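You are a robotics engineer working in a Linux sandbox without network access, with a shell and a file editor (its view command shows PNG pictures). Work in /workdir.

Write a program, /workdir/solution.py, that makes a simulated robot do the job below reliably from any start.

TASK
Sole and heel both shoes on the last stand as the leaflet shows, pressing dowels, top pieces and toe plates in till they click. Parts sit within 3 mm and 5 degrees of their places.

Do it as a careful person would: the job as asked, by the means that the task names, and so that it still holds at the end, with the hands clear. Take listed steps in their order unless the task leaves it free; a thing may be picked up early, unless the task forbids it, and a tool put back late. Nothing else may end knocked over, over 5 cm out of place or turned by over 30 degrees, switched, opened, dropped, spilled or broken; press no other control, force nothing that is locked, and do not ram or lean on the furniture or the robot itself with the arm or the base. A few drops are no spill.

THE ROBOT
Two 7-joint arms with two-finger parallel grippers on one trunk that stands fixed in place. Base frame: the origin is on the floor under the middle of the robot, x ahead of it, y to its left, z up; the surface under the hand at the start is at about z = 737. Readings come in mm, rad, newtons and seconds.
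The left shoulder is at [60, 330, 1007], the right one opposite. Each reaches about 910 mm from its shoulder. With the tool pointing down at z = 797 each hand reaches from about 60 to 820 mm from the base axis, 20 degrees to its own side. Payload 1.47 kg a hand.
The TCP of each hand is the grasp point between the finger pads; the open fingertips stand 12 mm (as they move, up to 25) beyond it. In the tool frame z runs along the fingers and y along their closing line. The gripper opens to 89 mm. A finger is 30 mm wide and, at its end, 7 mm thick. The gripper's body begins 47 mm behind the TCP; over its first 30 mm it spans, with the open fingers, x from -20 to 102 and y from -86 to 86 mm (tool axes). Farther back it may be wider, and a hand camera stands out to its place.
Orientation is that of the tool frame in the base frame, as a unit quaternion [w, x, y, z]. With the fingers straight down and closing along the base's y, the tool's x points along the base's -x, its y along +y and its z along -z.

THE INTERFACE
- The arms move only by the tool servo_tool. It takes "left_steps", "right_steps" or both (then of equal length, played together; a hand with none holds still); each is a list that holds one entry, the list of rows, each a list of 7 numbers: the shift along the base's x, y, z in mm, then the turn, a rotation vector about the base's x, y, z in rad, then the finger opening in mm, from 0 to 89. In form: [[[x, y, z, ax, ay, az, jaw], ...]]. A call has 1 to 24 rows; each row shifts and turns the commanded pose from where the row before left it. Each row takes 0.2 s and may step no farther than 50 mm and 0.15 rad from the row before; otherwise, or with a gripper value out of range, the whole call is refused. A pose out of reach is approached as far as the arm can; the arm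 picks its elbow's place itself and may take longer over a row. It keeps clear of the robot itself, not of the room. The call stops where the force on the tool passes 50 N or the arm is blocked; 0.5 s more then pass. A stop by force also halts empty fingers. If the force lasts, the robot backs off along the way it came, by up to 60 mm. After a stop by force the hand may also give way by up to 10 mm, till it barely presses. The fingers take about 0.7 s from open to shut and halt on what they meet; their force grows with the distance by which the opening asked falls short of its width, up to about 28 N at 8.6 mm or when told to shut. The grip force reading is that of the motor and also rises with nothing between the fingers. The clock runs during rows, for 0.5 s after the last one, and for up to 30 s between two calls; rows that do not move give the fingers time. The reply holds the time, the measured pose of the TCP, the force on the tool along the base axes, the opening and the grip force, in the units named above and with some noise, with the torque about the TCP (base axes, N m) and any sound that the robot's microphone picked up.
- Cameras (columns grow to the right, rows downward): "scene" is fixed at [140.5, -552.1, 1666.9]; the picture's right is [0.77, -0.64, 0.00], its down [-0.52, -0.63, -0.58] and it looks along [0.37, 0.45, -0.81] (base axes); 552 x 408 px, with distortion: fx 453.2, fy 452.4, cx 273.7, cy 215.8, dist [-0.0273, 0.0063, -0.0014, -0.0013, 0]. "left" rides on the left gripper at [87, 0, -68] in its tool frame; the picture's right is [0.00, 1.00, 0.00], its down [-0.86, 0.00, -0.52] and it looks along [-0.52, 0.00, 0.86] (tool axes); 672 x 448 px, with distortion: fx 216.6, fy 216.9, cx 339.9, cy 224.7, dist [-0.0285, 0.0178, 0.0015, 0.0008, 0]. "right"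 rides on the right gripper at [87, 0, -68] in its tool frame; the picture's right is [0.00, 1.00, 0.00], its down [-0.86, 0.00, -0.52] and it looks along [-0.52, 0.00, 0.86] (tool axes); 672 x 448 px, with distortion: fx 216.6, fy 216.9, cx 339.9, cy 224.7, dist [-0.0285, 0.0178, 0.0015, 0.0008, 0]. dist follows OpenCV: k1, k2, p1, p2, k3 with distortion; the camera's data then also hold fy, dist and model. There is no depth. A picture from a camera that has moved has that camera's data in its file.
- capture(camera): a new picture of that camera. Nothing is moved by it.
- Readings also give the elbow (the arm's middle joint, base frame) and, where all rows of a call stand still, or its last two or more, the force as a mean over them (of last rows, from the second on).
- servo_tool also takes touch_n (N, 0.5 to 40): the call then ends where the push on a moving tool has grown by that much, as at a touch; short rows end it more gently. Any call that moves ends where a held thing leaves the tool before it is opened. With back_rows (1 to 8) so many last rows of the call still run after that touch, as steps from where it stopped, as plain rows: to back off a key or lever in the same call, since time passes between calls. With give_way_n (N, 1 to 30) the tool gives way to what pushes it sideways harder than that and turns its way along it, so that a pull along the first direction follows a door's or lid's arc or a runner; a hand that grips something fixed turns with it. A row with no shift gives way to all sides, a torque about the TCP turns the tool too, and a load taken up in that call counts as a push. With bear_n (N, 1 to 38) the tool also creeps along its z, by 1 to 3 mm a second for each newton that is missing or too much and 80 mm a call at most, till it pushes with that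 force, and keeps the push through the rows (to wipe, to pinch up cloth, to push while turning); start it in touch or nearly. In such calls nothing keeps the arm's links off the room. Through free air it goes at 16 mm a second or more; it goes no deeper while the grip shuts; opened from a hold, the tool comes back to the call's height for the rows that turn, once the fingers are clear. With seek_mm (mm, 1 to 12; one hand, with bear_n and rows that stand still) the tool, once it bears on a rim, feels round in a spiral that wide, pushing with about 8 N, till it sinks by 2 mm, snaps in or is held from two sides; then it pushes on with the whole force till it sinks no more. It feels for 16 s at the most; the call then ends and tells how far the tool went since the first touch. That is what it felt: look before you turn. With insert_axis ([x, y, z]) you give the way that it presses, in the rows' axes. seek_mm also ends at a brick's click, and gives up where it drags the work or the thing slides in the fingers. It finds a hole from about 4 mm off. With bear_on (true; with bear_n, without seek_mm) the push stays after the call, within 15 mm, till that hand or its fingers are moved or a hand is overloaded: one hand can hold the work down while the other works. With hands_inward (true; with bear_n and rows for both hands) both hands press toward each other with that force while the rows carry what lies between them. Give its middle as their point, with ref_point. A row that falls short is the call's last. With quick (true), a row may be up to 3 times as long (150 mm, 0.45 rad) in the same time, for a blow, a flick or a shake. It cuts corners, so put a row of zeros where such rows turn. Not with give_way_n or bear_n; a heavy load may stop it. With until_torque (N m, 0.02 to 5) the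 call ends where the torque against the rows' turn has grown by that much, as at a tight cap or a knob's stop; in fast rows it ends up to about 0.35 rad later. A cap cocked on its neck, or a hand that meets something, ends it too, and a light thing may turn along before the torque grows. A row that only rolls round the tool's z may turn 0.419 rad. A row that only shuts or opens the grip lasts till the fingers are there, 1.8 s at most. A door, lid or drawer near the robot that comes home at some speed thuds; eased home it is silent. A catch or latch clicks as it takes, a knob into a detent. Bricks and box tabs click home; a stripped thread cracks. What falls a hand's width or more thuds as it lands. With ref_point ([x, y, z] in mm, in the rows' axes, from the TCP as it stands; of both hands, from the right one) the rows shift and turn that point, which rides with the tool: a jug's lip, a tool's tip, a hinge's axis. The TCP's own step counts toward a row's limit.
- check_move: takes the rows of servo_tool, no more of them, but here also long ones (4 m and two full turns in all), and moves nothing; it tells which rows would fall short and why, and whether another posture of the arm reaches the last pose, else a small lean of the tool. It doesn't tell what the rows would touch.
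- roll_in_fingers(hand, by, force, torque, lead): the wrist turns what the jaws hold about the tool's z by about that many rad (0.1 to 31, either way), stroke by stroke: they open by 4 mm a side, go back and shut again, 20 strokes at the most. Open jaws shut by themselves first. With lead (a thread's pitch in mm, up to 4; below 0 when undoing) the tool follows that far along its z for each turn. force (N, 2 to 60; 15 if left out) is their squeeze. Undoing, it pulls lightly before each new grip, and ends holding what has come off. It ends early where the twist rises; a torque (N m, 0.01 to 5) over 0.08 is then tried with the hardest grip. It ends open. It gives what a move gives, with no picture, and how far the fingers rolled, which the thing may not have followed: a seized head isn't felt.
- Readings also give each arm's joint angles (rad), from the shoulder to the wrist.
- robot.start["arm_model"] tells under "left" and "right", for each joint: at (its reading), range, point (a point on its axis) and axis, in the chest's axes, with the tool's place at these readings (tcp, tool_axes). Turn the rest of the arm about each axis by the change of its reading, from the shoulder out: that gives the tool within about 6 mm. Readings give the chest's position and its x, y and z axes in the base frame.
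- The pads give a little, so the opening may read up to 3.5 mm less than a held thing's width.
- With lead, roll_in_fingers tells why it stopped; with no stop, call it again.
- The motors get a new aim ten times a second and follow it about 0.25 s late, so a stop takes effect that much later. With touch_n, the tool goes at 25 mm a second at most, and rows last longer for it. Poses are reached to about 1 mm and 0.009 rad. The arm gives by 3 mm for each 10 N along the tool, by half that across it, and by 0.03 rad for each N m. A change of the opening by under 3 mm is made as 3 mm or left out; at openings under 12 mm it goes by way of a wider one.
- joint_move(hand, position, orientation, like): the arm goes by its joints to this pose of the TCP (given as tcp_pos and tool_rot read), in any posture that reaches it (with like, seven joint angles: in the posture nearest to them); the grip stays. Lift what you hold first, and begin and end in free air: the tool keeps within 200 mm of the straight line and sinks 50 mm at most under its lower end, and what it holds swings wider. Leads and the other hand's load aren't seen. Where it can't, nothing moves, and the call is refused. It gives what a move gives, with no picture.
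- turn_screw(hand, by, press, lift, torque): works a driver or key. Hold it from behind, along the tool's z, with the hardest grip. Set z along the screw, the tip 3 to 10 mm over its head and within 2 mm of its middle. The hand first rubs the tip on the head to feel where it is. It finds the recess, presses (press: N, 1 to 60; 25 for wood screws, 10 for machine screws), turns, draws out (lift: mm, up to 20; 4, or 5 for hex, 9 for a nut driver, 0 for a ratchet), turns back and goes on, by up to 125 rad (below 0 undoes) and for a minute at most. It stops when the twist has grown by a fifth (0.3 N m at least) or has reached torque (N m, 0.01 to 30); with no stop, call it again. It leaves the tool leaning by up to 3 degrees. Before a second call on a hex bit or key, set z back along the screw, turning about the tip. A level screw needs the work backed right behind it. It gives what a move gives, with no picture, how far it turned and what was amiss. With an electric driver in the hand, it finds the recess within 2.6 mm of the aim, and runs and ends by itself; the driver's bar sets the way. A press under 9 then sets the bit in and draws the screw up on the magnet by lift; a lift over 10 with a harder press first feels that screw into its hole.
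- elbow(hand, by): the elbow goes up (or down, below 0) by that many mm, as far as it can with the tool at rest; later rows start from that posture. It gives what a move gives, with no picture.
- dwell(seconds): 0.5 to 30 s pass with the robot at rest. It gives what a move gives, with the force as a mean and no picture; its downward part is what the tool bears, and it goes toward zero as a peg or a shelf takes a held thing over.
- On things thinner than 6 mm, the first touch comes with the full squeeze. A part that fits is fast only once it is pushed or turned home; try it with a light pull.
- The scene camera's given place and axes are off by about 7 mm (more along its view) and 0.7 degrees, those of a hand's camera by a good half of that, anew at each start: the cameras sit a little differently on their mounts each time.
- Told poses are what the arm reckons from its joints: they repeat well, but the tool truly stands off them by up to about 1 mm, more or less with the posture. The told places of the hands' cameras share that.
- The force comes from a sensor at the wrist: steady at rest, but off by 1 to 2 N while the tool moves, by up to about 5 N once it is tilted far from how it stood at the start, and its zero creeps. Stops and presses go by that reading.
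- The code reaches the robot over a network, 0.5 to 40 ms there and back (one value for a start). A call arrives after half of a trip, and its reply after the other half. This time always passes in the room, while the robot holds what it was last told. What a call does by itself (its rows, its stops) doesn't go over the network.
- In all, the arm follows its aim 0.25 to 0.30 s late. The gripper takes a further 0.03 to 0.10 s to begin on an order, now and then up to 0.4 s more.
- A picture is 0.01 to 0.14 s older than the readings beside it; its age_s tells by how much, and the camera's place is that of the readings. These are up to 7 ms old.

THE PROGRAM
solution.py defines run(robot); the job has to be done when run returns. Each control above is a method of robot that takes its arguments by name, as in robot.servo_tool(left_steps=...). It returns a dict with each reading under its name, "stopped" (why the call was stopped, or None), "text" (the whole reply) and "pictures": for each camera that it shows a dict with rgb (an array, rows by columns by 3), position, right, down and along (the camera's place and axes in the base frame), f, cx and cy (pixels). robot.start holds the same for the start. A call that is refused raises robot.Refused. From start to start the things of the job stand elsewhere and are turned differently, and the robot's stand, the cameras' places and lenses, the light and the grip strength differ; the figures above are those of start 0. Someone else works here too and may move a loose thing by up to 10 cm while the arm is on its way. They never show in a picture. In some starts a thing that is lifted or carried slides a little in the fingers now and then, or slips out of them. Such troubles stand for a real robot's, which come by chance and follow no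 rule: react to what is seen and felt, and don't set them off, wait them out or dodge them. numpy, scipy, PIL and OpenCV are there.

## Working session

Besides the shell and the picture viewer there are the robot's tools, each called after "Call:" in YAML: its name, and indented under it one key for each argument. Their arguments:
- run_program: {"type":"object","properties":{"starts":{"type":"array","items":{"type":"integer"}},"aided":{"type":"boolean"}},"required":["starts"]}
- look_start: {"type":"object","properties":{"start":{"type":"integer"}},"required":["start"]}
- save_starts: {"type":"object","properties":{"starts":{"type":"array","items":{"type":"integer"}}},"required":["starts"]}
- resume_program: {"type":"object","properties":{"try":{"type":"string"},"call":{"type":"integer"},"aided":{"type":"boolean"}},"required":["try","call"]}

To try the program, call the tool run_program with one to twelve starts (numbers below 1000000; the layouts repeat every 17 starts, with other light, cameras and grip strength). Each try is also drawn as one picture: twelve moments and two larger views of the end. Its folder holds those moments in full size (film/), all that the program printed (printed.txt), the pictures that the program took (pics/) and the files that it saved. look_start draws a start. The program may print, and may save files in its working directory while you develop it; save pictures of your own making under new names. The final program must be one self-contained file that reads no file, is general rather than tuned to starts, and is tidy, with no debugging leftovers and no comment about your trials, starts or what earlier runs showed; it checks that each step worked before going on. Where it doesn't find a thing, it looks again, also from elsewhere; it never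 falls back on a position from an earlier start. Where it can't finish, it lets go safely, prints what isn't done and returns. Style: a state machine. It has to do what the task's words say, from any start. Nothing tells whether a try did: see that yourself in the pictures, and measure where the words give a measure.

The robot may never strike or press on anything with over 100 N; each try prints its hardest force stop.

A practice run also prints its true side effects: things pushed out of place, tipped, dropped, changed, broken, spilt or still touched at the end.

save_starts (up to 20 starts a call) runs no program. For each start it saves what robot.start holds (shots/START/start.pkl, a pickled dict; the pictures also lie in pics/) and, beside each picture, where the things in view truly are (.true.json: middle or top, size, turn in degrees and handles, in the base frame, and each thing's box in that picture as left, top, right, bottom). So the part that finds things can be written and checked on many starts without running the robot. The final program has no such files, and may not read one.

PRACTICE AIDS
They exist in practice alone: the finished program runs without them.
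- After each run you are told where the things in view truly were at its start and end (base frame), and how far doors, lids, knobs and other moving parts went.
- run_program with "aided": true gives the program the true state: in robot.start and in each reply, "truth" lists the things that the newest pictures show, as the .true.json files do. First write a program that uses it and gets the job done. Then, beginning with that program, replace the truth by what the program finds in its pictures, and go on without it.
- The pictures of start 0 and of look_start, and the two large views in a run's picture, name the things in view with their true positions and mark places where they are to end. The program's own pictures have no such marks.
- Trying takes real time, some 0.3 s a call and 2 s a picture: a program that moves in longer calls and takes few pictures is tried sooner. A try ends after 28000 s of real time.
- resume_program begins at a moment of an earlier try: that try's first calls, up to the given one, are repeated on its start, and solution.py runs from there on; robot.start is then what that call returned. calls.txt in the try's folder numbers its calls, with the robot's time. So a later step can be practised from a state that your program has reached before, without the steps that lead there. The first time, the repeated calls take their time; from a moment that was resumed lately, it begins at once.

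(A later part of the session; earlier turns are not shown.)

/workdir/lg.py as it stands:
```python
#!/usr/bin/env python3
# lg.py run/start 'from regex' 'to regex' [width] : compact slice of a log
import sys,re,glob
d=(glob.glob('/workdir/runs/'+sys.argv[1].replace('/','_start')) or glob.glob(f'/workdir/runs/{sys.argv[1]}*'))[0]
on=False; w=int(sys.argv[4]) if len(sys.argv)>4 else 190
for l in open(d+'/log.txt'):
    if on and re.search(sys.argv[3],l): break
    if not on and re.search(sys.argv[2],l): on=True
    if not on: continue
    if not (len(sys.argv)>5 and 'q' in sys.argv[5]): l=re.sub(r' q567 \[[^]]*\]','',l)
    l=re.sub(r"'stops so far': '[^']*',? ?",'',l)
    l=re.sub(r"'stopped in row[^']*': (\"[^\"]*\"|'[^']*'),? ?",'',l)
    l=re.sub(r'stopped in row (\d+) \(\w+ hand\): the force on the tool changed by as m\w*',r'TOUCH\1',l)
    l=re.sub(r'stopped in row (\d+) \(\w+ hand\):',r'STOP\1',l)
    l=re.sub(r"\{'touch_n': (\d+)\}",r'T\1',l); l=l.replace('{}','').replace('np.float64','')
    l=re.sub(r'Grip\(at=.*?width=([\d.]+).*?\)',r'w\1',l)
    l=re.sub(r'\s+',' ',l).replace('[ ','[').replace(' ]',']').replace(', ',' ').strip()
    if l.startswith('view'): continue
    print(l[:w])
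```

Call:
run_program:
  starts: [63,64,65,66,67,68,69,70,71,72,73,74]

```text
start 63: the program ran to its end; ended at 1195 s after 641 calls; force stops 1, the hardest at 50 N; side effects: none; picture: runs/053_start63/film.png
truly, at the start (base frame, mm): steel shank middle [358.0, -574.0, 757.0], turned -2.0 degrees; cork filler middle [428.0, -514.0, 757.0], turned -2.0 degrees; leather sole middle [434.0, -327.0, 765.0], turned -2.0 degrees; dark heel lift middle [328.0, -423.0, 758.0], turned -2.0 degrees; pale heel lift middle [528.0, -431.0, 758.0], turned -2.0 degrees; dark heel lift middle [428.0, -427.0, 758.0], turned -2.0 degrees; steel shank middle [474.0, 323.0, 757.0], turned -6.0 degrees; cork filler middle [534.0, 253.0, 757.0], turned -6.0 degrees; leather sole middle [512.0, 68.0, 765.0], turned -6.0 degrees; dark heel lift middle [422.0, 178.0, 758.0], turned -6.0 degrees; pale heel lift middle [621.0, 157.0, 758.0], turned -6.0 degrees; dark heel lift middle [521.0, 168.0, 758.0], turned -6.0 degrees; heel dowel middle [451.0, -576.0, 766.0], turned -2.0 degrees; heel dowel middle [496.0, -578.0, 766.0], turned -2.0 degrees; rubber top piece middle [325.0, -511.0, 759.0], turned -2.0 degrees; toe plate middle [474.0, -635.0, 745.0], turned -30.0 degrees
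truly, at the end (base frame, mm): leather sole middle [479.0, -179.0, 871.0], turned -4.0 degrees; dark heel lift middle [391.0, -173.0, 881.0], turned -4.0 degrees; pale heel lift middle [391.0, -173.0, 875.0], turned -4.0 degrees; dark heel lift middle [391.0, -173.0, 869.0], turned -4.0 degrees; leather sole middle [486.0, -59.0, 871.0], turned -4.0 degrees; dark heel lift middle [399.0, -54.0, 881.0], turned -3.0 degrees; pale heel lift middle [399.0, -54.0, 875.0], turned -3.0 degrees; dark heel lift middle [399.0, -54.0, 869.0], turned -4.0 degrees; rubber top piece middle [391.0, -173.0, 889.0], turned -3.0 degrees; toe plate middle [587.0, -190.0, 877.0], turned -3.0 degrees; rubber top piece middle [399.0, -53.0, 889.0], turned -4.0 degrees; toe plate middle [595.0, -62.0, 877.0], turned -3.0 degrees; parts board middle [429.0, -435.0, 753.0], turned -92.0 degrees; wax tin middle [308.0, -724.0, 750.0], turned -94.0 degrees; leaflet middle [722.0, -445.0, 870.0], turned -100.0 degrees; parts board middle [523.0, 175.0, 753.0], turned -96.0 degrees

start 64: the program ran to its end; ended at 1067 s after 534 calls; force stops 0; side effects: none; picture: runs/053_start64/film.png
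truly, at the start (base frame, mm): steel shank middle [462.0, -400.0, 763.0], turned 2.0 degrees; cork filler middle [527.0, -334.0, 763.0], turned 2.0 degrees; leather sole middle [517.0, -147.0, 771.0], turned 2.0 degrees; dark heel lift middle [420.0, -251.0, 764.0], turned 2.0 degrees; pale heel lift middle [620.0, -243.0, 764.0], turned 2.0 degrees; dark heel lift middle [520.0, -247.0, 764.0], turned 2.0 degrees; steel shank middle [475.0, 431.0, 763.0], turned -1.0 degrees; cork filler middle [542.0, 367.0, 763.0], turned -1.0 degrees; leather sole middle [536.0, 180.0, 771.0], turned -1.0 degrees; dark heel lift middle [436.0, 282.0, 764.0], turned -1.0 degrees; pale heel lift middle [636.0, 278.0, 764.0], turned -1.0 degrees; dark heel lift middle [536.0, 280.0, 764.0], turned -1.0 degrees; heel dowel middle [554.0, -394.0, 772.0], turned 2.0 degrees; heel dowel middle [599.0, -392.0, 772.0], turned 2.0 degrees; rubber top piece middle [423.0, -339.0, 766.0], turned 2.0 degrees; toe plate middle [567.0, -466.0, 751.0], turned 97.0 degrees
truly, at the end (base frame, mm): leather sole middle [534.0, -42.0, 878.0], turned 1.0 degrees; dark heel lift middle [447.0, -43.0, 888.0], turned 0.0 degrees; pale heel lift middle [447.0, -43.0, 882.0], turned 1.0 degrees; dark heel lift middle [446.0, -43.0, 876.0], turned 1.0 degrees; leather sole middle [533.0, 78.0, 878.0], turned 1.0 degrees; dark heel lift middle [446.0, 77.0, 888.0], turned 1.0 degrees; pale heel lift middle [445.0, 78.0, 882.0], turned 1.0 degrees; dark heel lift middle [445.0, 77.0, 876.0], turned 1.0 degrees; rubber top piece middle [446.0, -43.0, 895.0], turned 1.0 degrees; toe plate middle [643.0, -45.0, 884.0], turned 1.0 degrees; rubber top piece middle [445.0, 77.0, 895.0], turned 1.0 degrees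; toe plate middle [642.0, 83.0, 884.0], turned 0.0 degrees; wax tin middle [404.0, -598.0, 757.0], turned -89.0 degrees; parts board middle [538.0, 288.0, 760.0], turned -91.0 degrees; cream jar middle [445.0, -678.0, 767.0], turned -89.0 degrees; parts board middle [521.0, -255.0, 760.0], turned -88.0 degrees

start 65: the program ran to its end; ended at 1196 s after 601 calls; force stops 1, the hardest at 51 N; side effects: none; picture: runs/053_start65/film.png
truly, at the start (base frame, mm): steel shank middle [493.0, -388.0, 759.0], turned -6.0 degrees; cork filler middle [567.0, -333.0, 760.0], turned -6.0 degrees; leather sole middle [502.0, -145.0, 763.0], turned -2.0 degrees; dark heel lift middle [473.0, -235.0, 761.0], turned -6.0 degrees; pale heel lift middle [672.0, -257.0, 761.0], turned -6.0 degrees; dark heel lift middle [573.0, -246.0, 761.0], turned -6.0 degrees; steel shank middle [550.0, 473.0, 759.0], turned -8.0 degrees; cork filler middle [607.0, 401.0, 760.0], turned -8.0 degrees; leather sole middle [578.0, 216.0, 768.0], turned -8.0 degrees; dark heel lift middle [492.0, 330.0, 761.0], turned -8.0 degrees; pale heel lift middle [690.0, 301.0, 761.0], turned -8.0 degrees; dark heel lift middle [591.0, 315.0, 761.0], turned -8.0 degrees; heel dowel middle [585.0, -396.0, 769.0], turned -6.0 degrees; heel dowel middle [630.0, -401.0, 769.0], turned -6.0 degrees; rubber top piece middle [464.0, -323.0, 762.0], turned -6.0 degrees; toe plate middle [557.0, -454.0, 748.0], turned -11.0 degrees
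truly, at the end (base frame, mm): leather sole middle [582.0, -18.0, 874.0], turned -6.0 degrees; dark heel lift middle [495.0, -10.0, 884.0], turned -6.0 degrees; pale heel lift middle [495.0, -10.0, 878.0], turned -6.0 degrees; dark heel lift middle [494.0, -10.0, 872.0], turned -6.0 degrees; leather sole middle [594.0, 100.0, 874.0], turned -6.0 degrees; dark heel lift middle [507.0, 109.0, 884.0], turned -6.0 degrees; pale heel lift middle [506.0, 109.0, 878.0], turned -6.0 degrees; dark heel lift middle [506.0, 109.0, 872.0], turned -6.0 degrees; rubber top piece middle [494.0, -10.0, 891.0], turned -6.0 degrees; toe plate middle [690.0, -34.0, 880.0], turned -6.0 degrees; rubber top piece middle [506.0, 109.0, 891.0], turned -5.0 degrees; toe plate middle [702.0, 93.0, 880.0], turned -6.0 degrees; wax tin middle [392.0, -558.0, 753.0], turned -96.0 degrees; cream jar middle [424.0, -641.0, 764.0], turned -96.0 degrees; dauber middle [368.0, -691.0, 779.0], turned -96.0 degrees; parts board middle [594.0, 323.0, 756.0], turned -98.0 degrees

start 66: the program ran to its end; ended at 1070 s after 543 calls; force stops 1, the hardest at 53 N; side effects: none; picture: runs/053_start66/film.png
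truly, at the start (base frame, mm): steel shank middle [401.0, -321.0, 750.0], turned 0.0 degrees; cork filler middle [469.0, -258.0, 750.0], turned 0.0 degrees; leather sole middle [468.0, -71.0, 758.0], turned 0.0 degrees; dark heel lift middle [366.0, -170.0, 751.0], turned 0.0 degrees; pale heel lift middle [566.0, -172.0, 751.0], turned 0.0 degrees; dark heel lift middle [466.0, -171.0, 751.0], turned 0.0 degrees; steel shank middle [458.0, 524.0, 750.0], turned 0.0 degrees; cork filler middle [526.0, 461.0, 750.0], turned 0.0 degrees; leather sole middle [525.0, 274.0, 758.0], turned 0.0 degrees; dark heel lift middle [423.0, 374.0, 751.0], turned 0.0 degrees; pale heel lift middle [623.0, 375.0, 751.0], turned 0.0 degrees; dark heel lift middle [523.0, 374.0, 751.0], turned 0.0 degrees; heel dowel middle [494.0, -319.0, 759.0], turned 0.0 degrees; heel dowel middle [539.0, -320.0, 759.0], turned 0.0 degrees; rubber top piece middle [366.0, -258.0, 752.0], turned 0.0 degrees; toe plate middle [286.0, -101.0, 738.0], turned -155.0 degrees
truly, at the end (base frame, mm): leather sole middle [477.0, 36.0, 864.0], turned 0.0 degrees; dark heel lift middle [390.0, 155.0, 874.0], turned -1.0 degrees; pale heel lift middle [389.0, 36.0, 868.0], turned 0.0 degrees; dark heel lift middle [389.0, 36.0, 874.0], turned 0.0 degrees; leather sole middle [479.0, 154.0, 864.0], turned 0.0 degrees; dark heel lift middle [391.0, 155.0, 862.0], turned 0.0 degrees; pale heel lift middle [391.0, 155.0, 868.0], turned 0.0 degrees; dark heel lift middle [389.0, 36.0, 862.0], turned 0.0 degrees; rubber top piece middle [389.0, 36.0, 882.0], turned 0.0 degrees; toe plate middle [586.0, 30.0, 870.0], turned -1.0 degrees; rubber top piece middle [390.0, 156.0, 882.0], turned -1.0 degrees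; toe plate middle [587.0, 158.0, 870.0], turned -1.0 degrees; wax tin middle [338.0, -519.0, 744.0], turned -90.0 degrees; cream jar middle [378.0, -599.0, 754.0], turned -90.0 degrees; parts board middle [524.0, 382.0, 747.0], turned -90.0 degrees; dauber middle [327.0, -654.0, 769.0], turned -90.0 degrees

start 67: the program ran to its end; ended at 1039 s after 529 calls; force stops 1, the hardest at 50 N; side effects: none; picture: runs/053_start67/film.png
truly, at the start (base frame, mm): steel shank middle [377.0, -506.0, 757.0], turned -1.0 degrees; cork filler middle [446.0, -445.0, 757.0], turned -1.0 degrees; leather sole middle [448.0, -258.0, 765.0], turned -1.0 degrees; dark heel lift middle [345.0, -356.0, 758.0], turned -1.0 degrees; pale heel lift middle [545.0, -361.0, 758.0], turned -1.0 degrees; dark heel lift middle [445.0, -358.0, 758.0], turned -1.0 degrees; steel shank middle [484.0, 384.0, 757.0], turned -12.0 degrees; cork filler middle [537.0, 309.0, 757.0], turned -12.0 degrees; leather sole middle [628.0, -34.0, 743.0], turned -16.0 degrees; dark heel lift middle [419.0, 245.0, 758.0], turned -12.0 degrees; pale heel lift middle [615.0, 205.0, 758.0], turned -12.0 degrees; dark heel lift middle [517.0, 225.0, 758.0], turned -12.0 degrees; heel dowel middle [470.0, -507.0, 766.0], turned -1.0 degrees; heel dowel middle [515.0, -508.0, 766.0], turned -1.0 degrees; rubber top piece middle [343.0, -444.0, 759.0], turned -1.0 degrees; toe plate middle [329.0, -582.0, 745.0], turned -113.0 degrees
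truly, at the end (base frame, mm): leather sole middle [447.0, -142.0, 871.0], turned -1.0 degrees; dark heel lift middle [359.0, -141.0, 881.0], turned 0.0 degrees; pale heel lift middle [360.0, -141.0, 875.0], turned -1.0 degrees; dark heel lift middle [359.0, -141.0, 869.0], turned -1.0 degrees; leather sole middle [449.0, -23.0, 871.0], turned -1.0 degrees; dark heel lift middle [361.0, -22.0, 881.0], turned -1.0 degrees; pale heel lift middle [361.0, -21.0, 875.0], turned -1.0 degrees; dark heel lift middle [361.0, -22.0, 869.0], turned -1.0 degrees; rubber top piece middle [359.0, -141.0, 889.0], turned -1.0 degrees; toe plate middle [556.0, -148.0, 877.0], turned -1.0 degrees; rubber top piece middle [361.0, -21.0, 889.0], turned 0.0 degrees; toe plate middle [557.0, -20.0, 877.0], turned 0.0 degrees; parts board middle [446.0, -366.0, 754.0], turned -91.0 degrees; parts board middle [519.0, 232.0, 754.0], turned -102.0 degrees; wax tin middle [306.0, -696.0, 751.0], turned -91.0 degrees; leaflet middle [721.0, -409.0, 870.0], turned -91.0 degrees

start 68: the program ran to its end; ended at 1273 s after 518 calls; force stops 0; side effects: none; picture: runs/053_start68/film.png
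truly, at the start (base frame, mm): steel shank middle [380.0, -387.0, 757.0], turned -3.0 degrees; cork filler middle [451.0, -328.0, 757.0], turned -3.0 degrees; leather sole middle [459.0, -141.0, 766.0], turned -3.0 degrees; dark heel lift middle [352.0, -235.0, 759.0], turned -3.0 degrees; pale heel lift middle [552.0, -246.0, 759.0], turned -3.0 degrees; dark heel lift middle [452.0, -241.0, 759.0], turned -3.0 degrees; steel shank middle [492.0, 453.0, 757.0], turned -5.0 degrees; cork filler middle [554.0, 384.0, 757.0], turned -5.0 degrees; leather sole middle [708.0, 156.0, 758.0], turned 176.0 degrees; dark heel lift middle [442.0, 307.0, 759.0], turned -5.0 degrees; pale heel lift middle [641.0, 288.0, 759.0], turned -5.0 degrees; dark heel lift middle [542.0, 298.0, 759.0], turned -5.0 degrees; heel dowel middle [472.0, -390.0, 767.0], turned -3.0 degrees; heel dowel middle [517.0, -393.0, 767.0], turned -3.0 degrees; rubber top piece middle [347.0, -323.0, 760.0], turned -3.0 degrees; toe plate middle [605.0, -420.0, 743.0], turned -34.0 degrees
truly, at the end (base frame, mm): leather sole middle [495.0, -29.0, 872.0], turned -6.0 degrees; dark heel lift middle [353.0, -265.0, 750.0], turned 0.0 degrees; pale heel lift middle [540.0, -257.0, 750.0], turned -5.0 degrees; dark heel lift middle [454.0, -269.0, 754.0], turned -4.0 degrees; leather sole middle [504.0, 94.0, 872.0], turned -4.0 degrees; dark heel lift middle [407.0, -20.0, 870.0], turned -6.0 degrees; rubber top piece middle [354.0, -371.0, 758.0], turned -1.0 degrees; toe plate middle [633.0, -462.0, 743.0], turned 27.0 degrees; rubber top piece middle [451.0, 395.0, 760.0], turned -5.0 degrees; wax tin middle [322.0, -570.0, 751.0], turned -94.0 degrees; parts board middle [457.0, -311.0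, 754.0], turned -88.0 degrees; cream jar middle [356.0, -653.0, 762.0], turned -94.0 degrees; parts board middle [544.0, 306.0, 754.0], turned -95.0 degrees; dauber middle [302.0, -704.0, 777.0], turned -94.0 degrees; orange flannel middle [523.0, -672.0, 753.0], its own corners [[552.0, -685.0, 738.0], [516.0, -771.0, 738.0], [575.0, -753.0, 743.0], [445.0, -640.0, 738.0]], 31% lying open; edge dye bottle middle [338.0, -762.0, 775.0], turned -94.0 degrees

start 69: the program ran to its end; ended at 1204 s after 594 calls; force stops 2, the hardest at 53 N; side effects: none; picture: runs/053_start69/film.png
truly, at the start (base frame, mm): steel shank middle [345.0, -327.0, 758.0], turned 2.0 degrees; cork filler middle [410.0, -261.0, 758.0], turned 2.0 degrees; leather sole middle [402.0, -75.0, 766.0], turned 2.0 degrees; dark heel lift middle [304.0, -178.0, 759.0], turned 2.0 degrees; pale heel lift middle [504.0, -172.0, 759.0], turned 2.0 degrees; dark heel lift middle [404.0, -175.0, 759.0], turned 2.0 degrees; steel shank middle [390.0, 509.0, 758.0], turned 4.0 degrees; cork filler middle [461.0, 451.0, 758.0], turned 4.0 degrees; leather sole middle [668.0, 162.0, 743.0], turned 52.0 degrees; dark heel lift middle [364.0, 357.0, 759.0], turned 4.0 degrees; pale heel lift middle [563.0, 371.0, 759.0], turned 4.0 degrees; dark heel lift middle [463.0, 364.0, 759.0], turned 4.0 degrees; heel dowel middle [437.0, -322.0, 767.0], turned 2.0 degrees; heel dowel middle [482.0, -320.0, 767.0], turned 2.0 degrees; rubber top piece middle [307.0, -266.0, 760.0], turned 2.0 degrees; toe plate middle [361.0, -417.0, 746.0], turned -152.0 degrees
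truly, at the end (base frame, mm): leather sole middle [422.0, 27.0, 872.0], turned 3.0 degrees; dark heel lift middle [328.0, 142.0, 882.0], turned 3.0 degrees; pale heel lift middle [334.0, 22.0, 876.0], turned 3.0 degrees; dark heel lift middle [334.0, 23.0, 870.0], turned 3.0 degrees; leather sole middle [416.0, 147.0, 872.0], turned 3.0 degrees; dark heel lift middle [333.0, 23.0, 882.0], turned 3.0 degrees; pale heel lift middle [328.0, 142.0, 876.0], turned 3.0 degrees; dark heel lift middle [328.0, 142.0, 870.0], turned 3.0 degrees; rubber top piece middle [334.0, 22.0, 890.0], turned 3.0 degrees; toe plate middle [530.0, 28.0, 878.0], turned 2.0 degrees; rubber top piece middle [328.0, 142.0, 890.0], turned 2.0 degrees; toe plate middle [524.0, 156.0, 878.0], turned 2.0 degrees; wax tin middle [315.0, -534.0, 751.0], turned -87.0 degrees; parts board middle [464.0, 372.0, 754.0], turned -86.0 degrees; cream jar middle [359.0, -612.0, 762.0], turned -87.0 degrees; dauber middle [312.0, -670.0, 777.0], turned -87.0 degrees

start 70: the program ran to its end; ended at 1126 s after 593 calls; force stops 2, the hardest at 57 N; side effects: none; picture: runs/053_start70/film.png
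truly, at the start (base frame, mm): steel shank middle [447.0, -523.0, 754.0], turned 8.0 degrees; cork filler middle [505.0, -451.0, 754.0], turned 8.0 degrees; leather sole middle [477.0, -266.0, 762.0], turned 8.0 degrees; dark heel lift middle [390.0, -379.0, 755.0], turned 8.0 degrees; pale heel lift middle [588.0, -351.0, 755.0], turned 8.0 degrees; dark heel lift middle [489.0, -365.0, 755.0], turned 8.0 degrees; steel shank middle [416.0, 408.0, 754.0], turned 10.0 degrees; cork filler middle [493.0, 358.0, 754.0], turned 10.0 degrees; leather sole middle [524.0, 174.0, 762.0], turned 10.0 degrees; dark heel lift middle [406.0, 254.0, 755.0], turned 10.0 degrees; pale heel lift middle [603.0, 289.0, 755.0], turned 10.0 degrees; dark heel lift middle [505.0, 272.0, 755.0], turned 10.0 degrees; heel dowel middle [538.0, -508.0, 763.0], turned 8.0 degrees; heel dowel middle [583.0, -502.0, 763.0], turned 8.0 degrees; rubber top piece middle [403.0, -466.0, 756.0], turned 8.0 degrees; toe plate middle [633.0, -524.0, 739.0], turned -65.0 degrees
truly, at the end (base frame, mm): leather sole middle [501.0, -104.0, 868.0], turned 1.0 degrees; dark heel lift middle [414.0, -106.0, 878.0], turned 1.0 degrees; pale heel lift middle [414.0, -106.0, 872.0], turned 1.0 degrees; dark heel lift middle [414.0, -106.0, 866.0], turned 1.0 degrees; leather sole middle [498.0, 16.0, 868.0], turned 2.0 degrees; dark heel lift middle [411.0, 14.0, 878.0], turned 1.0 degrees; pale heel lift middle [411.0, 14.0, 872.0], turned 1.0 degrees; dark heel lift middle [410.0, 14.0, 866.0], turned 2.0 degrees; rubber top piece middle [413.0, -106.0, 886.0], turned 0.0 degrees; toe plate middle [610.0, -105.0, 874.0], turned 1.0 degrees; rubber top piece middle [410.0, 14.0, 886.0], turned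 2.0 degrees; toe plate middle [606.0, 23.0, 874.0], turned 1.0 degrees; parts board middle [492.0, -373.0, 750.0], turned -82.0 degrees; parts board middle [505.0, 280.0, 750.0], turned -80.0 degrees; wax tin middle [382.0, -662.0, 747.0], turned -88.0 degrees; cream jar middle [424.0, -741.0, 758.0], turned -88.0 degrees

start 71: the program ran to its end; ended at 1184 s after 592 calls; force stops 1, the hardest at 50 N; side effects: none; picture: runs/053_start71/film.png
truly, at the start (base frame, mm): steel shank middle [497.0, -411.0, 762.0], turned 8.0 degrees; cork filler middle [555.0, -340.0, 762.0], turned 8.0 degrees; leather sole middle [527.0, -155.0, 770.0], turned 8.0 degrees; dark heel lift middle [441.0, -268.0, 763.0], turned 8.0 degrees; pale heel lift middle [639.0, -240.0, 763.0], turned 8.0 degrees; dark heel lift middle [540.0, -254.0, 763.0], turned 8.0 degrees; steel shank middle [419.0, 462.0, 762.0], turned 20.0 degrees; cork filler middle [504.0, 426.0, 762.0], turned 20.0 degrees; leather sole middle [567.0, 250.0, 770.0], turned 20.0 degrees; dark heel lift middle [437.0, 309.0, 763.0], turned 20.0 degrees; pale heel lift middle [625.0, 378.0, 763.0], turned 20.0 degrees; dark heel lift middle [531.0, 343.0, 763.0], turned 20.0 degrees; heel dowel middle [589.0, -397.0, 771.0], turned 8.0 degrees; heel dowel middle [633.0, -390.0, 771.0], turned 8.0 degrees; rubber top piece middle [453.0, -355.0, 764.0], turned 8.0 degrees; toe plate middle [444.0, -495.0, 750.0], turned 111.0 degrees
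truly, at the end (base frame, mm): leather sole middle [511.0, -35.0, 876.0], turned 7.0 degrees; dark heel lift middle [423.0, -45.0, 886.0], turned 6.0 degrees; pale heel lift middle [423.0, -45.0, 880.0], turned 7.0 degrees; dark heel lift middle [423.0, -45.0, 874.0], turned 7.0 degrees; leather sole middle [497.0, 84.0, 876.0], turned 7.0 degrees; rubber top piece middle [423.0, -45.0, 894.0], turned 7.0 degrees; toe plate middle [619.0, -26.0, 882.0], turned 7.0 degrees; rubber top piece middle [409.0, 74.0, 894.0], turned 7.0 degrees; toe plate middle [604.0, 101.0, 882.0], turned 7.0 degrees; wax tin middle [441.0, -602.0, 756.0], turned -83.0 degrees; parts board middle [529.0, 351.0, 759.0], turned -70.0 degrees; cream jar middle [490.0, -677.0, 766.0], turned -83.0 degrees; parts board middle [542.0, -262.0, 759.0], turned -82.0 degrees; dauber middle [447.0, -737.0, 781.0], turned -83.0 degrees; edge dye bottle middle [493.0, -787.0, 780.0], turned -83.0 degrees

start 72: the program ran to its end; ended at 1037 s after 530 calls; force stops 0; side effects: none; picture: runs/053_start72/film.png
truly, at the start (base frame, mm): steel shank middle [409.0, -442.0, 763.0], turned -7.0 degrees; cork filler middle [484.0, -387.0, 763.0], turned -7.0 degrees; leather sole middle [503.0, -201.0, 771.0], turned -7.0 degrees; dark heel lift middle [391.0, -289.0, 764.0], turned -7.0 degrees; pale heel lift middle [590.0, -312.0, 764.0], turned -7.0 degrees; dark heel lift middle [490.0, -301.0, 764.0], turned -7.0 degrees; steel shank middle [511.0, 400.0, 763.0], turned -18.0 degrees; cork filler middle [556.0, 320.0, 763.0], turned -18.0 degrees; leather sole middle [497.0, 142.0, 771.0], turned -18.0 degrees; dark heel lift middle [431.0, 268.0, 764.0],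 turned -18.0 degrees; pale heel lift middle [621.0, 208.0, 764.0], turned -18.0 degrees; dark heel lift middle [526.0, 238.0, 764.0], turned -18.0 degrees; heel dowel middle [501.0, -451.0, 772.0], turned -7.0 degrees; heel dowel middle [546.0, -456.0, 772.0], turned -7.0 degrees; rubber top piece middle [381.0, -376.0, 765.0], turned -7.0 degrees; toe plate middle [423.0, -528.0, 751.0], turned -116.0 degrees
truly, at the end (base frame, mm): leather sole middle [506.0, -85.0, 877.0], turned 2.0 degrees; dark heel lift middle [418.0, -87.0, 887.0], turned 1.0 degrees; pale heel lift middle [418.0, -87.0, 881.0], turned 1.0 degrees; dark heel lift middle [418.0, -87.0, 875.0], turned 2.0 degrees; leather sole middle [503.0, 35.0, 877.0], turned 2.0 degrees; dark heel lift middle [415.0, 32.0, 887.0], turned 2.0 degrees; pale heel lift middle [415.0, 32.0, 881.0], turned 2.0 degrees; dark heel lift middle [415.0, 32.0, 875.0], turned 2.0 degrees; rubber top piece middle [418.0, -88.0, 895.0], turned 1.0 degrees; toe plate middle [614.0, -86.0, 883.0], turned 2.0 degrees; rubber top piece middle [415.0, 32.0, 895.0], turned 2.0 degrees; toe plate middle [611.0, 42.0, 883.0], turned 1.0 degrees; parts board middle [491.0, -309.0, 759.0], turned -97.0 degrees; wax tin middle [386.0, -644.0, 756.0], turned -88.0 degrees; parts board middle [530.0, 245.0, 759.0], turned -108.0 degrees; cream jar middle [428.0, -723.0, 767.0], turned -88.0 degrees

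start 73: the program ran to its end; ended at 1087 s after 550 calls; force stops 1, the hardest at 61 N; side effects: none; picture: runs/053_start73/film.png
truly, at the start (base frame, mm): steel shank middle [484.0, -445.0, 752.0], turned 5.0 degrees; cork filler middle [545.0, -377.0, 752.0], turned 5.0 degrees; leather sole middle [527.0, -190.0, 760.0], turned 5.0 degrees; dark heel lift middle [435.0, -299.0, 753.0], turned 5.0 degrees; pale heel lift middle [634.0, -281.0, 753.0], turned 5.0 degrees; dark heel lift middle [534.0, -290.0, 753.0], turned 5.0 degrees; steel shank middle [564.0, 448.0, 752.0], turned -10.0 degrees; cork filler middle [619.0, 374.0, 752.0], turned -10.0 degrees; leather sole middle [749.0, 155.0, 753.0], turned -179.0 degrees; dark heel lift middle [502.0, 307.0, 753.0], turned -10.0 degrees; pale heel lift middle [699.0, 271.0, 753.0], turned -10.0 degrees; dark heel lift middle [600.0, 289.0, 753.0], turned -10.0 degrees; heel dowel middle [576.0, -435.0, 761.0], turned 5.0 degrees; heel dowel middle [621.0, -431.0, 761.0], turned 5.0 degrees; rubber top piece middle [442.0, -387.0, 754.0], turned 5.0 degrees; toe plate middle [543.0, -504.0, 740.0], turned 148.0 degrees
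truly, at the end (base frame, mm): leather sole middle [557.0, -79.0, 866.0], turned 0.0 degrees; dark heel lift middle [469.0, -79.0, 876.0], turned 0.0 degrees; pale heel lift middle [469.0, -79.0, 870.0], turned 0.0 degrees; dark heel lift middle [469.0, -78.0, 864.0], turned 0.0 degrees; leather sole middle [557.0, 41.0, 866.0], turned 0.0 degrees; dark heel lift middle [470.0, 41.0, 876.0], turned 0.0 degrees; pale heel lift middle [470.0, 41.0, 870.0], turned 0.0 degrees; dark heel lift middle [470.0, 41.0, 864.0], turned 0.0 degrees; rubber top piece middle [469.0, -79.0, 884.0], turned 1.0 degrees; toe plate middle [665.0, -84.0, 872.0], turned -1.0 degrees; rubber top piece middle [469.0, 41.0, 884.0], turned 0.0 degrees; toe plate middle [666.0, 44.0, 872.0], turned -1.0 degrees; wax tin middle [419.0, -634.0, 746.0], turned -90.0 degrees; parts board middle [536.0, -298.0, 749.0], turned -85.0 degrees; cream jar middle [459.0, -714.0, 756.0], turned -90.0 degrees; parts board middle [603.0, 297.0, 749.0], turned -100.0 degrees

start 74: the program ran to its end; ended at 1452 s after 604 calls; force stops 1, the hardest at 62 N; side effects: none; picture: runs/053_start74/film.png
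truly, at the start (base frame, mm): steel shank middle [598.0, -314.0, 759.0], turned 1.0 degrees; cork filler middle [664.0, -249.0, 759.0], turned 1.0 degrees; leather sole middle [657.0, -62.0, 767.0], turned 1.0 degrees; dark heel lift middle [558.0, -165.0, 760.0], turned 1.0 degrees; pale heel lift middle [758.0, -160.0, 760.0], turned 1.0 degrees; dark heel lift middle [658.0, -162.0, 760.0], turned 1.0 degrees; steel shank middle [531.0, 532.0, 759.0], turned 9.0 degrees; cork filler middle [608.0, 481.0, 759.0], turned 9.0 degrees; leather sole middle [636.0, 296.0, 767.0], turned 9.0 degrees; dark heel lift middle [520.0, 379.0, 760.0], turned 9.0 degrees; pale heel lift middle [717.0, 411.0, 760.0], turned 9.0 degrees; dark heel lift middle [619.0, 395.0, 760.0], turned 9.0 degrees; heel dowel middle [690.0, -310.0, 768.0], turned 1.0 degrees; heel dowel middle [735.0, -309.0, 768.0], turned 1.0 degrees; rubber top piece middle [560.0, -253.0, 762.0], turned 1.0 degrees; toe plate middle [818.0, 100.0, 747.0], turned 81.0 degrees
truly, at the end (base frame, mm): leather sole middle [651.0, 55.0, 873.0], turned 5.0 degrees; dark heel lift middle [551.0, 167.0, 883.0], turned 5.0 degrees; pale heel lift middle [564.0, 47.0, 877.0], turned 5.0 degrees; dark heel lift middle [564.0, 47.0, 883.0], turned 5.0 degrees; leather sole middle [640.0, 176.0, 873.0], turned 6.0 degrees; dark heel lift middle [564.0, 47.0, 871.0], turned 5.0 degrees; pale heel lift middle [551.0, 167.0, 877.0], turned 5.0 degrees; dark heel lift middle [552.0, 167.0, 871.0], turned 6.0 degrees; rubber top piece middle [564.0, 47.0, 891.0], turned 5.0 degrees; toe plate middle [817.0, 102.0, 747.0], turned 81.0 degrees; rubber top piece middle [554.0, 167.0, 895.0], turned 4.0 degrees;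 toe plate middle [760.0, 62.0, 879.0], turned 5.0 degrees; wax tin middle [569.0, -510.0, 753.0], turned -85.0 degrees; parts board middle [619.0, 403.0, 756.0], turned -81.0 degrees; dauber middle [572.0, -645.0, 778.0], turned -85.0 degrees; cream jar middle [617.0, -586.0, 763.0], turned -85.0 degrees
```

```bash
cd /workdir && ./ds.py 053 220; ./sm.py 053/74 -a 400 | tail -6; ./lg.py 053/74 '== align \[16\]' '== find \[17' 170 2>/dev/null | head -50
```

```text
# 053_start63
# 053_start64
# 053_start65
# 053_start66
# 053_start67
# 053_start68
  13 pale lift R #408 !notthere S via-sli !notround !notround !notround !notround via-set !notround !notround !notround via-set !notround via-set !notround !notround !notround via-set !notround
# 053_start69
# 053_start70
# 053_start71
# 053_start72
# 053_start73
# 053_start74
  19 toe plate L #509 via-set !MET via-set !TOUCH via-set !TOUCH via-set !TOUCH via-set !TOUCH via-set !MET via-set !TOUCH via-set !TOUCH !TOUCH !TOUCH !MET S via-set !TOUCH via-set !TOUCH
{}
  14 dark lift R #383: | sh 0.7 | seen 0.9 [0.1 0.4 0.5] [-0.1 0.0 -0.0] | before 0.5
  15 dark lift L #406: | sh 0.2 | seen 0.88 [0.0 -0.2 0.4] [0.0 -0.0 -0.0] | before -0.0
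  16 top piece L #436: | sh 1.8 | seen 0.92 [-0.0 -0.7 1.2] [0.0 0.0 -0.9] | before 1.2 | pressed 1 26 -0.5
  17 top piece R #458: | sh 1.8 | seen 0.95 [-0.2 -0.1 1.1] [0. 0.0 -0.4] | before 1.6 | pressed 1 26 -0.1
  18 toe plate R #479: | HOLD l 128 40 (0, 0, -16, 0) | sh 1.6 | seen 0.94 [0.7 -1.0 2.5] [-0. -0.0 -0.7] | before 1.2 | pressed 1 14 0.2
  19 toe plate L #509: | HOLD l 206 40 (0, 0, 0, 0) via set down | tight | Setback: the hand has met something | HOLD l 206 40 (0, 0, 0, 0) via set down | tight | tight | Setback: the force on the tool changed by as much as was asked; the co | HOLD l 206 40 (0, 0, 0, 0) via set down | tight | Setback: the force on the tool changed by as much as was asked; the co | HOLD l 206 40 (0, 0, 0, 0) via set dow
== align [16] top piece left call 445 real 892
fit top piece v[77] q0.87 s0.68 [538.82 166.71 915.63] yaw 5.5 tilt 0.1 d [-0. 0.06 0.03] [-0.05 -0.01 -0.01]
fit top piece v[77] q0.86 s0.67 [538.82 166.72 915.73] yaw 5.5 tilt 0.4 d [0. 0.04 1.12] [-0.46 -0.07 -0.02]
fit top piece v[77] q0.86 s0.68 [538.81 166.74 915.68] yaw 5.5 tilt 0.2 d [-0.01 0.06 3.07] [-0.34 -0.06 -0.05]
fit top piece v[77] q0.47 s0.74 [538.8 166.56 907.62] yaw 5.5 tilt 0.8 d [-0.03 -0.03 -2.98] [0.68 0.05 -0.01]
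fit top piece v[77] q0.85 s0.67 [538.81 167.11 915.4] yaw 5.3 tilt 0.4 d [0. 0.39 -0.19] [-0.47 -0.16 -0.2]
fit top piece v[77] q0.86 s0.69 [538.89 167.61 914.78] yaw 5.5 tilt 0.2 d [0.07 0.96 2.16] [0.04 0.05 -0.05]
fit top piece v[77] q0.86 s0.69 [538.89 167.55 914.86] yaw 5.4 tilt 0.1 d [0.55 -4.09 1.23] [-0.02 0.02 -0.07]
fit top piece v[77] q0.74 s0.68 [539.35 161.73 916.53] yaw 6.7 tilt 6.4 d [-0.13 0.82 2.68] [5.98 1.83 1.15]
fit sole v[77] q0.90 s0.65 [538.96 167.14 868.07] yaw 5.2 tilt 0.0 d [0.43 0.69 0.04] [-0.01 -0.01 -0.31]
fit sole v[77] q0.90 s0.66 [538.76 166.92 868.26] yaw 5.3 tilt 0.0 d [-0. 3.17 0.21] [-0.03 0. 1.22]
fit sole v[77] q0.60 s0.66 [538.66 165.07 866.67] yaw 6.9 tilt 0.1 d [0.11 -1.04 -1.62] [-0.06 0.13 -0.12]
== insert [16] top piece left call 446 real 893
#447 t863 l 5 [0.28 0.67 -13.53] j52 T6 -> [553.0 167.9 916.2] F [0.2 1.2 -1.2] o 63.6 g 27.4 E-1/5/471
#448 t864 l 3 [-0.05 0.36 0.03] j52 T6 -> [553.2 169.2 916.4] F [0.3 1.3 -1.1] o 63.6 g 27.3 E-1/5/470
#449 t866 l 3 [-0.17 -0.42 -0.09] j52 T6 -> [552.8 168.5 916.0] F [0.1 1.0 -1.1] o 63.6 g 27.5 E-1/5/471
#450 t868 l 8 [0. 0. -7.5] j52 T4 -> [552.9 167.7 911.1] F [-0.4 -0.2 -0.6] o 63.6 g 28.3 E-1/6/469 TOUCH8
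>>> short top piece 1.8
== release [16] top piece left call 450 real 900
#451 t871 l 8 [0. 0. 0.] j77 -> [552.6 168.8 910.8] F [-0.2 1.2 -1.2] o 77.1 g 0.0 E-2/6/468
#452 t872 l 4 [0. 0. 22.] j77 -> [552.6 169.1 932.6] F [0.1 1.2 -1.4] o 77.1 g 0.1 E-1/5/475
== inspect [16] top piece left call 452 real 904
fit top piece v[78] q0.92 s1.00 [538.68 166.78 896.36] yaw 4.3 tilt 0.0 d [-0.26 -0.59 1.29] [0. 0.02 -0.91]
fit sole v[78] q0.90 s0.66 [538.75 167.3 868.12] yaw 5.2 tilt 0.0 d [0.22 0.82 0.13] [-0.03 -0.03 -0.32]
fit sole v[78] q0.90 s0.66 [538.65 167.15 868.27] yaw 5.2 tilt 0.0 d [-0.11 3.38 0.25] [-0.03 -0.01 1.2]
fit sole v[78] q0.61 s0.67 [538.45 165.54 866.63] yaw 6.9 tilt 0.2 d [-0.09 -0.67 -1.67] [-0.1 0.13 -0.18]
>>> seen 0.92 [-0.04 -0.75 1.23] [0.02 0.04 -0.9]
== press [16] top piece left call 453 real 904
#454 t874 l 5 [0.06 -0.51 1.] j0 -> [553.0 167.6 933.3] F [-0.1 1.4 -1.1] o 0.0 g 19.2 E-1/5/476
#455 t876 l 10 [-0.27 0.79 -19.76] j0 T4 -> [553.1 168.3 920.8] F [0.0 1.1 -0.1] o 0.0 g 22.1 E-2/6/470 TOUCH10
>>> before 1.2
#456 t879 l 10 [0. 0. 0.] j0 {'bear_n': 14 'give_way_n': 1} -> [552.7 168.5 920.3] F [-0.2 1.0 14.1] o 0.0 g 21.4 E-1/5/465
#457 t882 l 10 [0. 0. 0.] j0 {'bear_n': 26 'give_way_n': 1} -> [552.6 168.3 919.1] F [0.9 0.0 24.2] o 0.0 g 21.6 E-1/6/466 {'heard': 'snap' }
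>>> pressed 1 26 -0.5
#458 t882 l 2 [6.18 -2.03 32.2] j0 -> [552.8 168.6 932.2] F [-0.1 1.2 -1.4] o 0.0 g 19.3 E-1/6/478
== next_step [16] top piece left call 458 real 914
```

```bash
cd /workdir && ./lg.py 053/74 '== find \[19\]' 'NOTHING' 190 q 2>/dev/null | grep -v '^== \(find\|plan\|recover\)' | head -50
```

```text
== approach [19] toe plate left call 509 real 1060
plan left cost 206 w39.57957081655741 (False 0 0 0) pick [814.13 96.9 769.] yaw -81.0 tilt 159.1 put [693.06 195.27 919.26] yaw -45.5 tilt 116.3
>>> HOLD l 206 40 (0 0 0 0) via set down
#510 t1001 l 13 [25.26 59.75 -0.] j89 -> [786.9 123.4 923.2] F [0.4 1.0 -1.5] o 88.8 g 0.0 q567 [11. 51. 3. 54. 9. 58. -53.] E-3/5/625
#512 t1003 l 7 [-4.92 29.66 -7.48] j89 -> [782.4 153.3 916.1] F [0.9 0.8 -1.5] o 88.8 g 0.0 q567 [9. 42. 2. 74. 21. 43. -29.] E-1/3/587
fit toe plate v[88 89] q0.98 s1.00 [818.14 99.37 754.53] yaw 81.6 tilt 0.0 d [-0.5 -4.16 2.97] [-0.01 -0.01 0.58]
>>> tight
#514 t1013 l 23 [26.49 -55.33 -125.45] j53 T10 -> [808.8 100.3 791.9] F [10.2 2.4 -1.1] o 52.8 g 0.1 q567 [11. 70. 9. 41. 6. 53. -70.] E-10/9/641
#515 t1014 l 1 [14.44 5.75 -0.32] j53 -> [818.6 101.5 789.4] F [0.2 0.7 -1.3] o 52.8 g 0.0 q567 [12. 81. 9. 22. 5. 61. -69.] E-168/3/649 {'left hand out of reach approached as far as the arm
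>>> Setback: the hand has met something
== approach [19] toe plate left call 515 real 1120
plan left cost 206 w39.57957081655741 (False 0 0 0) pick [814.13 96.9 769.] yaw -81.0 tilt 159.1 put [693.06 195.27 919.26] yaw -45.5 tilt 116.3
>>> HOLD l 206 40 (0 0 0 0) via set down
>>> tight
#516 t1037 l 3 [-9.35 25.02 54.07] j89 T10 -> [809.3 127.6 844.2] F [0.6 0.6 -1.4] o 88.8 g 0.1 q567 [8. 63. 10. 46. 5. 55. -71.] E-11/12/636
#517 t1042 l 10 [-21.99 -3.37 79.23] j89 T10 -> [787.3 123.7 923.8] F [0.2 1.0 -1.4] o 88.8 g 0.1 q567 [10. 51. 6. 55. 6. 57. -52.] E-6/9/624
#519 t1044 l 7 [-5.32 29.36 -8.08] j89 -> [781.8 153.3 915.0] F [0.6 0.7 -1.4] o 88.8 g 0.1 q567 [7. 42. 5. 74. 19. 43. -28.] E-4/9/587
fit toe plate v[90 91] q0.98 s1.00 [818.08 99.46 754.1] yaw 81.6 tilt 0.0 d [-0.56 -4.08 2.53] [-0. 0.02 0.51]
>>> tight
#521 t1054 l 23 [27.05 -55.24 -124.78] j53 T10 -> [809.8 103.6 792.9] F [5.1 1.0 -1.7] o 52.8 g 0.1 q567 [10. 70. 11. 41. 3. 52. -69.] E-13/12/641 TOUCH23
>>> Setback: TOUCH23 as was asked; the commanded pose now lies on the row's line as far along as the tool got
== approach [19] toe plate left call 521 real 1173
plan left cost 206 w39.57957081655741 (False 0 0 0) pick [814.13 96.9 769.] yaw -81.0 tilt 159.1 put [693.06 195.27 919.26] yaw -45.5 tilt 116.3
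>>> HOLD l 206 40 (0 0 0 0) via set down
>>> tight
#522 t1073 l 16 [-22.54 19.55 129.8] j89 T10 -> [806.7 107.7 805.5] F [3.5 0.9 -1.3] o 88.8 g 0.1 q567 [9. 67. 11. 45. 3. 52. -69.] E-13/14/637 TOUCH1
>>> Setback: TOUCH1 as was asked; the commanded pose now lies on the row's line as far along as the tool got
== approach [19] toe plate left call 522 real 1269
plan left cost 206 w39.57957081655741 (False 0 0 0) pick [814.13 96.9 769.] yaw -81.0 tilt 159.1 put [693.06 195.27 919.26] yaw -45.5 tilt 116.3
>>> HOLD l 206 40 (0 0 0 0) via set down
>>> tight
#523 t1097 l 12 [-19.44 15.45 117.2] j89 T10 -> [788.5 122.2 922.0] F [0.5 1.1 -1.6] o 88.8 g 0.0 q567 [10. 51. 8. 56. 4. 56. -50.] E-7/11/623
#525 t1100 l 7 [-6.52 30.86 -6.28] j89 -> [782.1 153.6 916.6] F [0.5 1.2 -1.3] o 88.8 g 0.0 q567 [6. 42. 7. 74. 17. 42. -27.] E-5/12/588
fit toe plate v[92 93] q0.98 s1.00 [818.08 99.34 754.16] yaw 81.6 tilt 0.0 d [-0.56 -4.19 2.6] [-0. 0.03 0.5]
>>> tight
#527 t1110 l 23 [26.76 -55.66 -126.31] j53 T10 -> [807.9 100.9 791.1] F [4.4 1.5 -1.7] o 52.8 g 0.0 q567 [9. 72. 13. 39. 1. 54. -69.] E-15/12/643 TOUCH23
>>> Setback: TOUCH23 as was asked; the commanded pose now lies on the row's line as far along as the tool got
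== approach [19] toe plate left call 527 real 1408
plan left cost 206 w39.57957081655741 (False 0 0 0) pick [814.13 96.9 769.] yaw -81.0 tilt 159.1 put [693.06 195.27 919.26] yaw -45.5 tilt 116.3
>>> HOLD l 206 40 (0 0 0 0) via set down
>>> tight
#528 t1134 l 12 [-20.64 22.25 131.6] j89 T10 -> [788.6 122.8 923.0] F [0.6 0.7 -1.4] o 88.8 g 0.1 q567 [9. 51. 9. 56. 3. 56. -50.] E-8/13/623 {'heard': 'pop' }
#530 t1136 l 7 [-6.62 30.26 -7.28] j89 -> [782.7 152.7 916.1] F [0.7 0.9 -1.3] o 88.8 g 0.0 q567 [5. 42. 8. 74. 15. 42. -26.] E-6/15/587
fit toe plate v[94 95] q0.98 s1.00 [818.02 99.42 755.36] yaw 81.6 tilt 0.0 d [-0.62 -4.11 3.79] [0.04 0.01 0.6]
>>> tight
#532 t1146 l 23 [26.08 -54.73 -124.62] j53 T10 -> [809.2 103.1 793.2] F [3.8 1.6 -1.5] o 52.8 g 0.0 q567 [9. 71. 14. 41. 0. 53. -68.] E-16/13/641 TOUCH23
>>> Setback: TOUCH23 as was asked; the commanded pose now lies on the row's line as far along as the tool got
== approach [19] toe plate left call 532 real 1511
plan left cost 206 w39.57957081655741 (False 0 0 0) pick [814.13 96.9 769.] yaw -81.0 tilt 159.1 put [693.06 195.27 919.26] yaw -45.5 tilt 116.3
>>> HOLD l 206 40 (0 0 0 0) via set down
```

View /workdir/runs/053_start74/film.png

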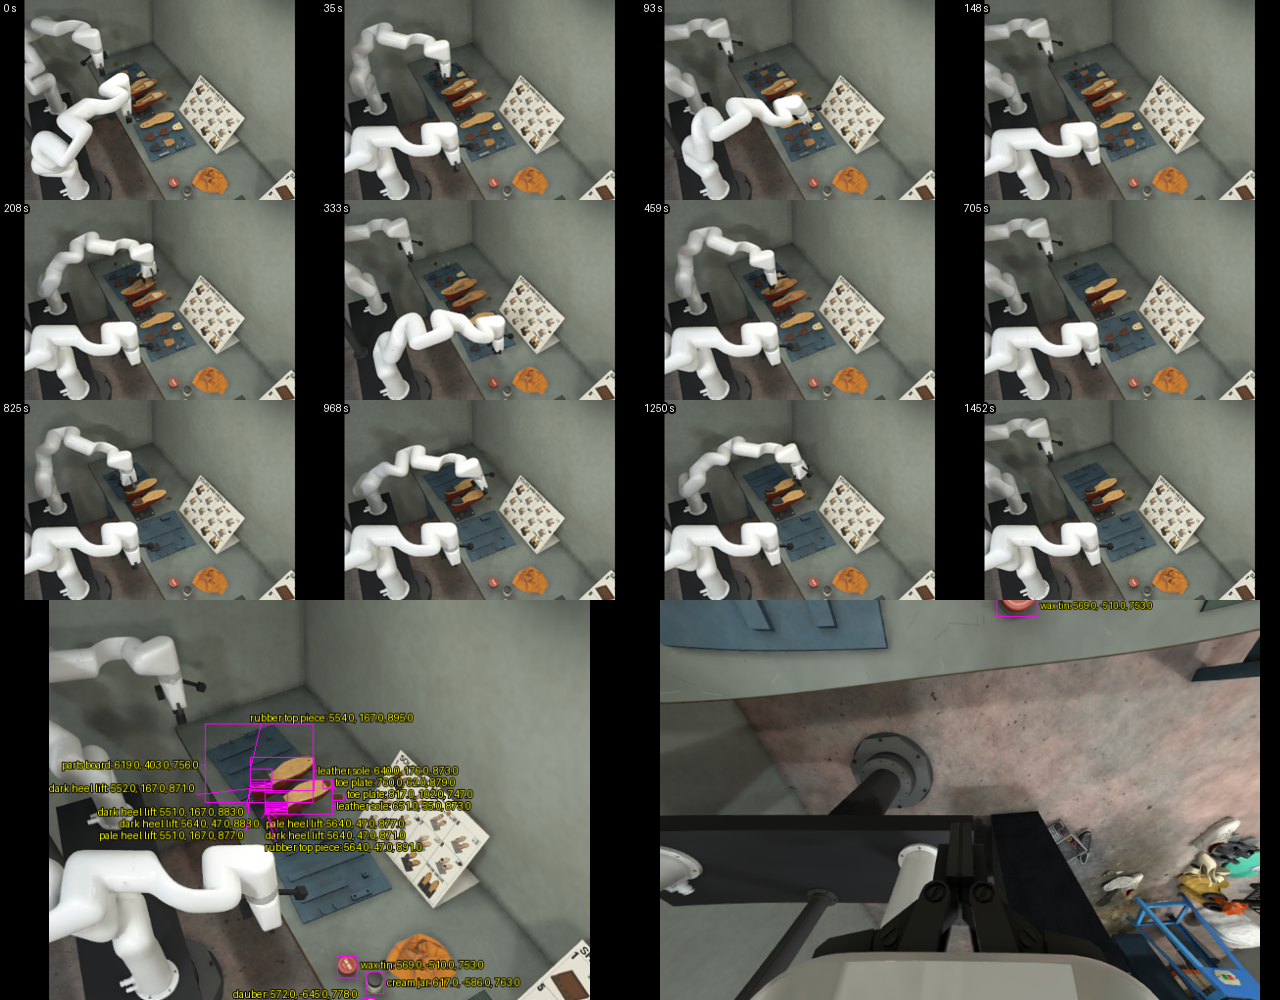

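```bash
cd /workdir && grep -l "pop" runs/*/log.txt; grep -oh "'heard': '[^']*'" runs/0[2-5]*/log.txt | sort | uniq -c; for r in runs/0*_start{6,23,40,57,74}; do echo $r $(grep -c . $r/log.txt 2>/dev/null); grep -h 'plan.*pick \[ *8[01][0-9]\.' $r/log.txt 2>/dev/null | sed 's/Grip(at=\([^y]*\)yaw.*cost=\([a-z.0-9(]*\)[^M]*Manner([^)]*)/\1 \2/; s/  */ /g' | cut -c1-200 | uniq | head -2; done
```

```text
runs/028_start9/log.txt
runs/038_start12/log.txt
runs/053_start74/log.txt
      4 'heard': 'pop'
    655 'heard': 'snap'
    182 'heard': 'thud'
      8 'heard': 'thud, thud'
      1 'heard': 'thud, thud, thud'
runs/009_start6 96
runs/013_start6 511
runs/020_start6 2373
runs/046_start6 4277
 plan left cost 260 w39.61021609113334 (False, 0, 0, 0) pick [812.98 98.32 769.2 ] yaw 100.4 tilt 159.4 put [550.14 41.42 928.97] yaw -135.2 tilt 116.1
runs/034_start23 1170
 plan left cost 220 w39.70868792380372 (False, 0, 0, 0) pick [813.65 98.9 765.7 ] yaw 98.1 tilt 157.8 put [544.38 153.21 919.58] yaw -106.1 tilt 114.0
runs/039_start40 1838
 plan left cost 208 w39.743747324746664 (False, 0, 0, 0) pick [815.92 93.8 781.88] yaw -83.8 tilt 158.0 put [693.11 194.35 931.29] yaw -51.5 tilt 115.0
runs/051_start57 1234
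 plan left cost 178 w39.4767787635916 (False, 0, 0, 0) pick [814.63 96.96 776.31] yaw 101.9 tilt 156.1 put [691.39 177.15 927.9 ] yaw 70.5 tilt 156.1
runs/053_start74 1366
 plan left cost 206 w39.57957081655741 (False, 0, 0, 0) pick [814.13 96.9 769. ] yaw -81.0 tilt 159.1 put [693.06 195.27 919.26] yaw -45.5 tilt 116.3
 plan left cost 220 w39.60607679396742 (False, 0, 0, 0) pick [812.43 101.29 771.59] yaw 99.7 tilt 158.5 put [565.14 181.18 925.12] yaw 76.7 tilt 114.8
```

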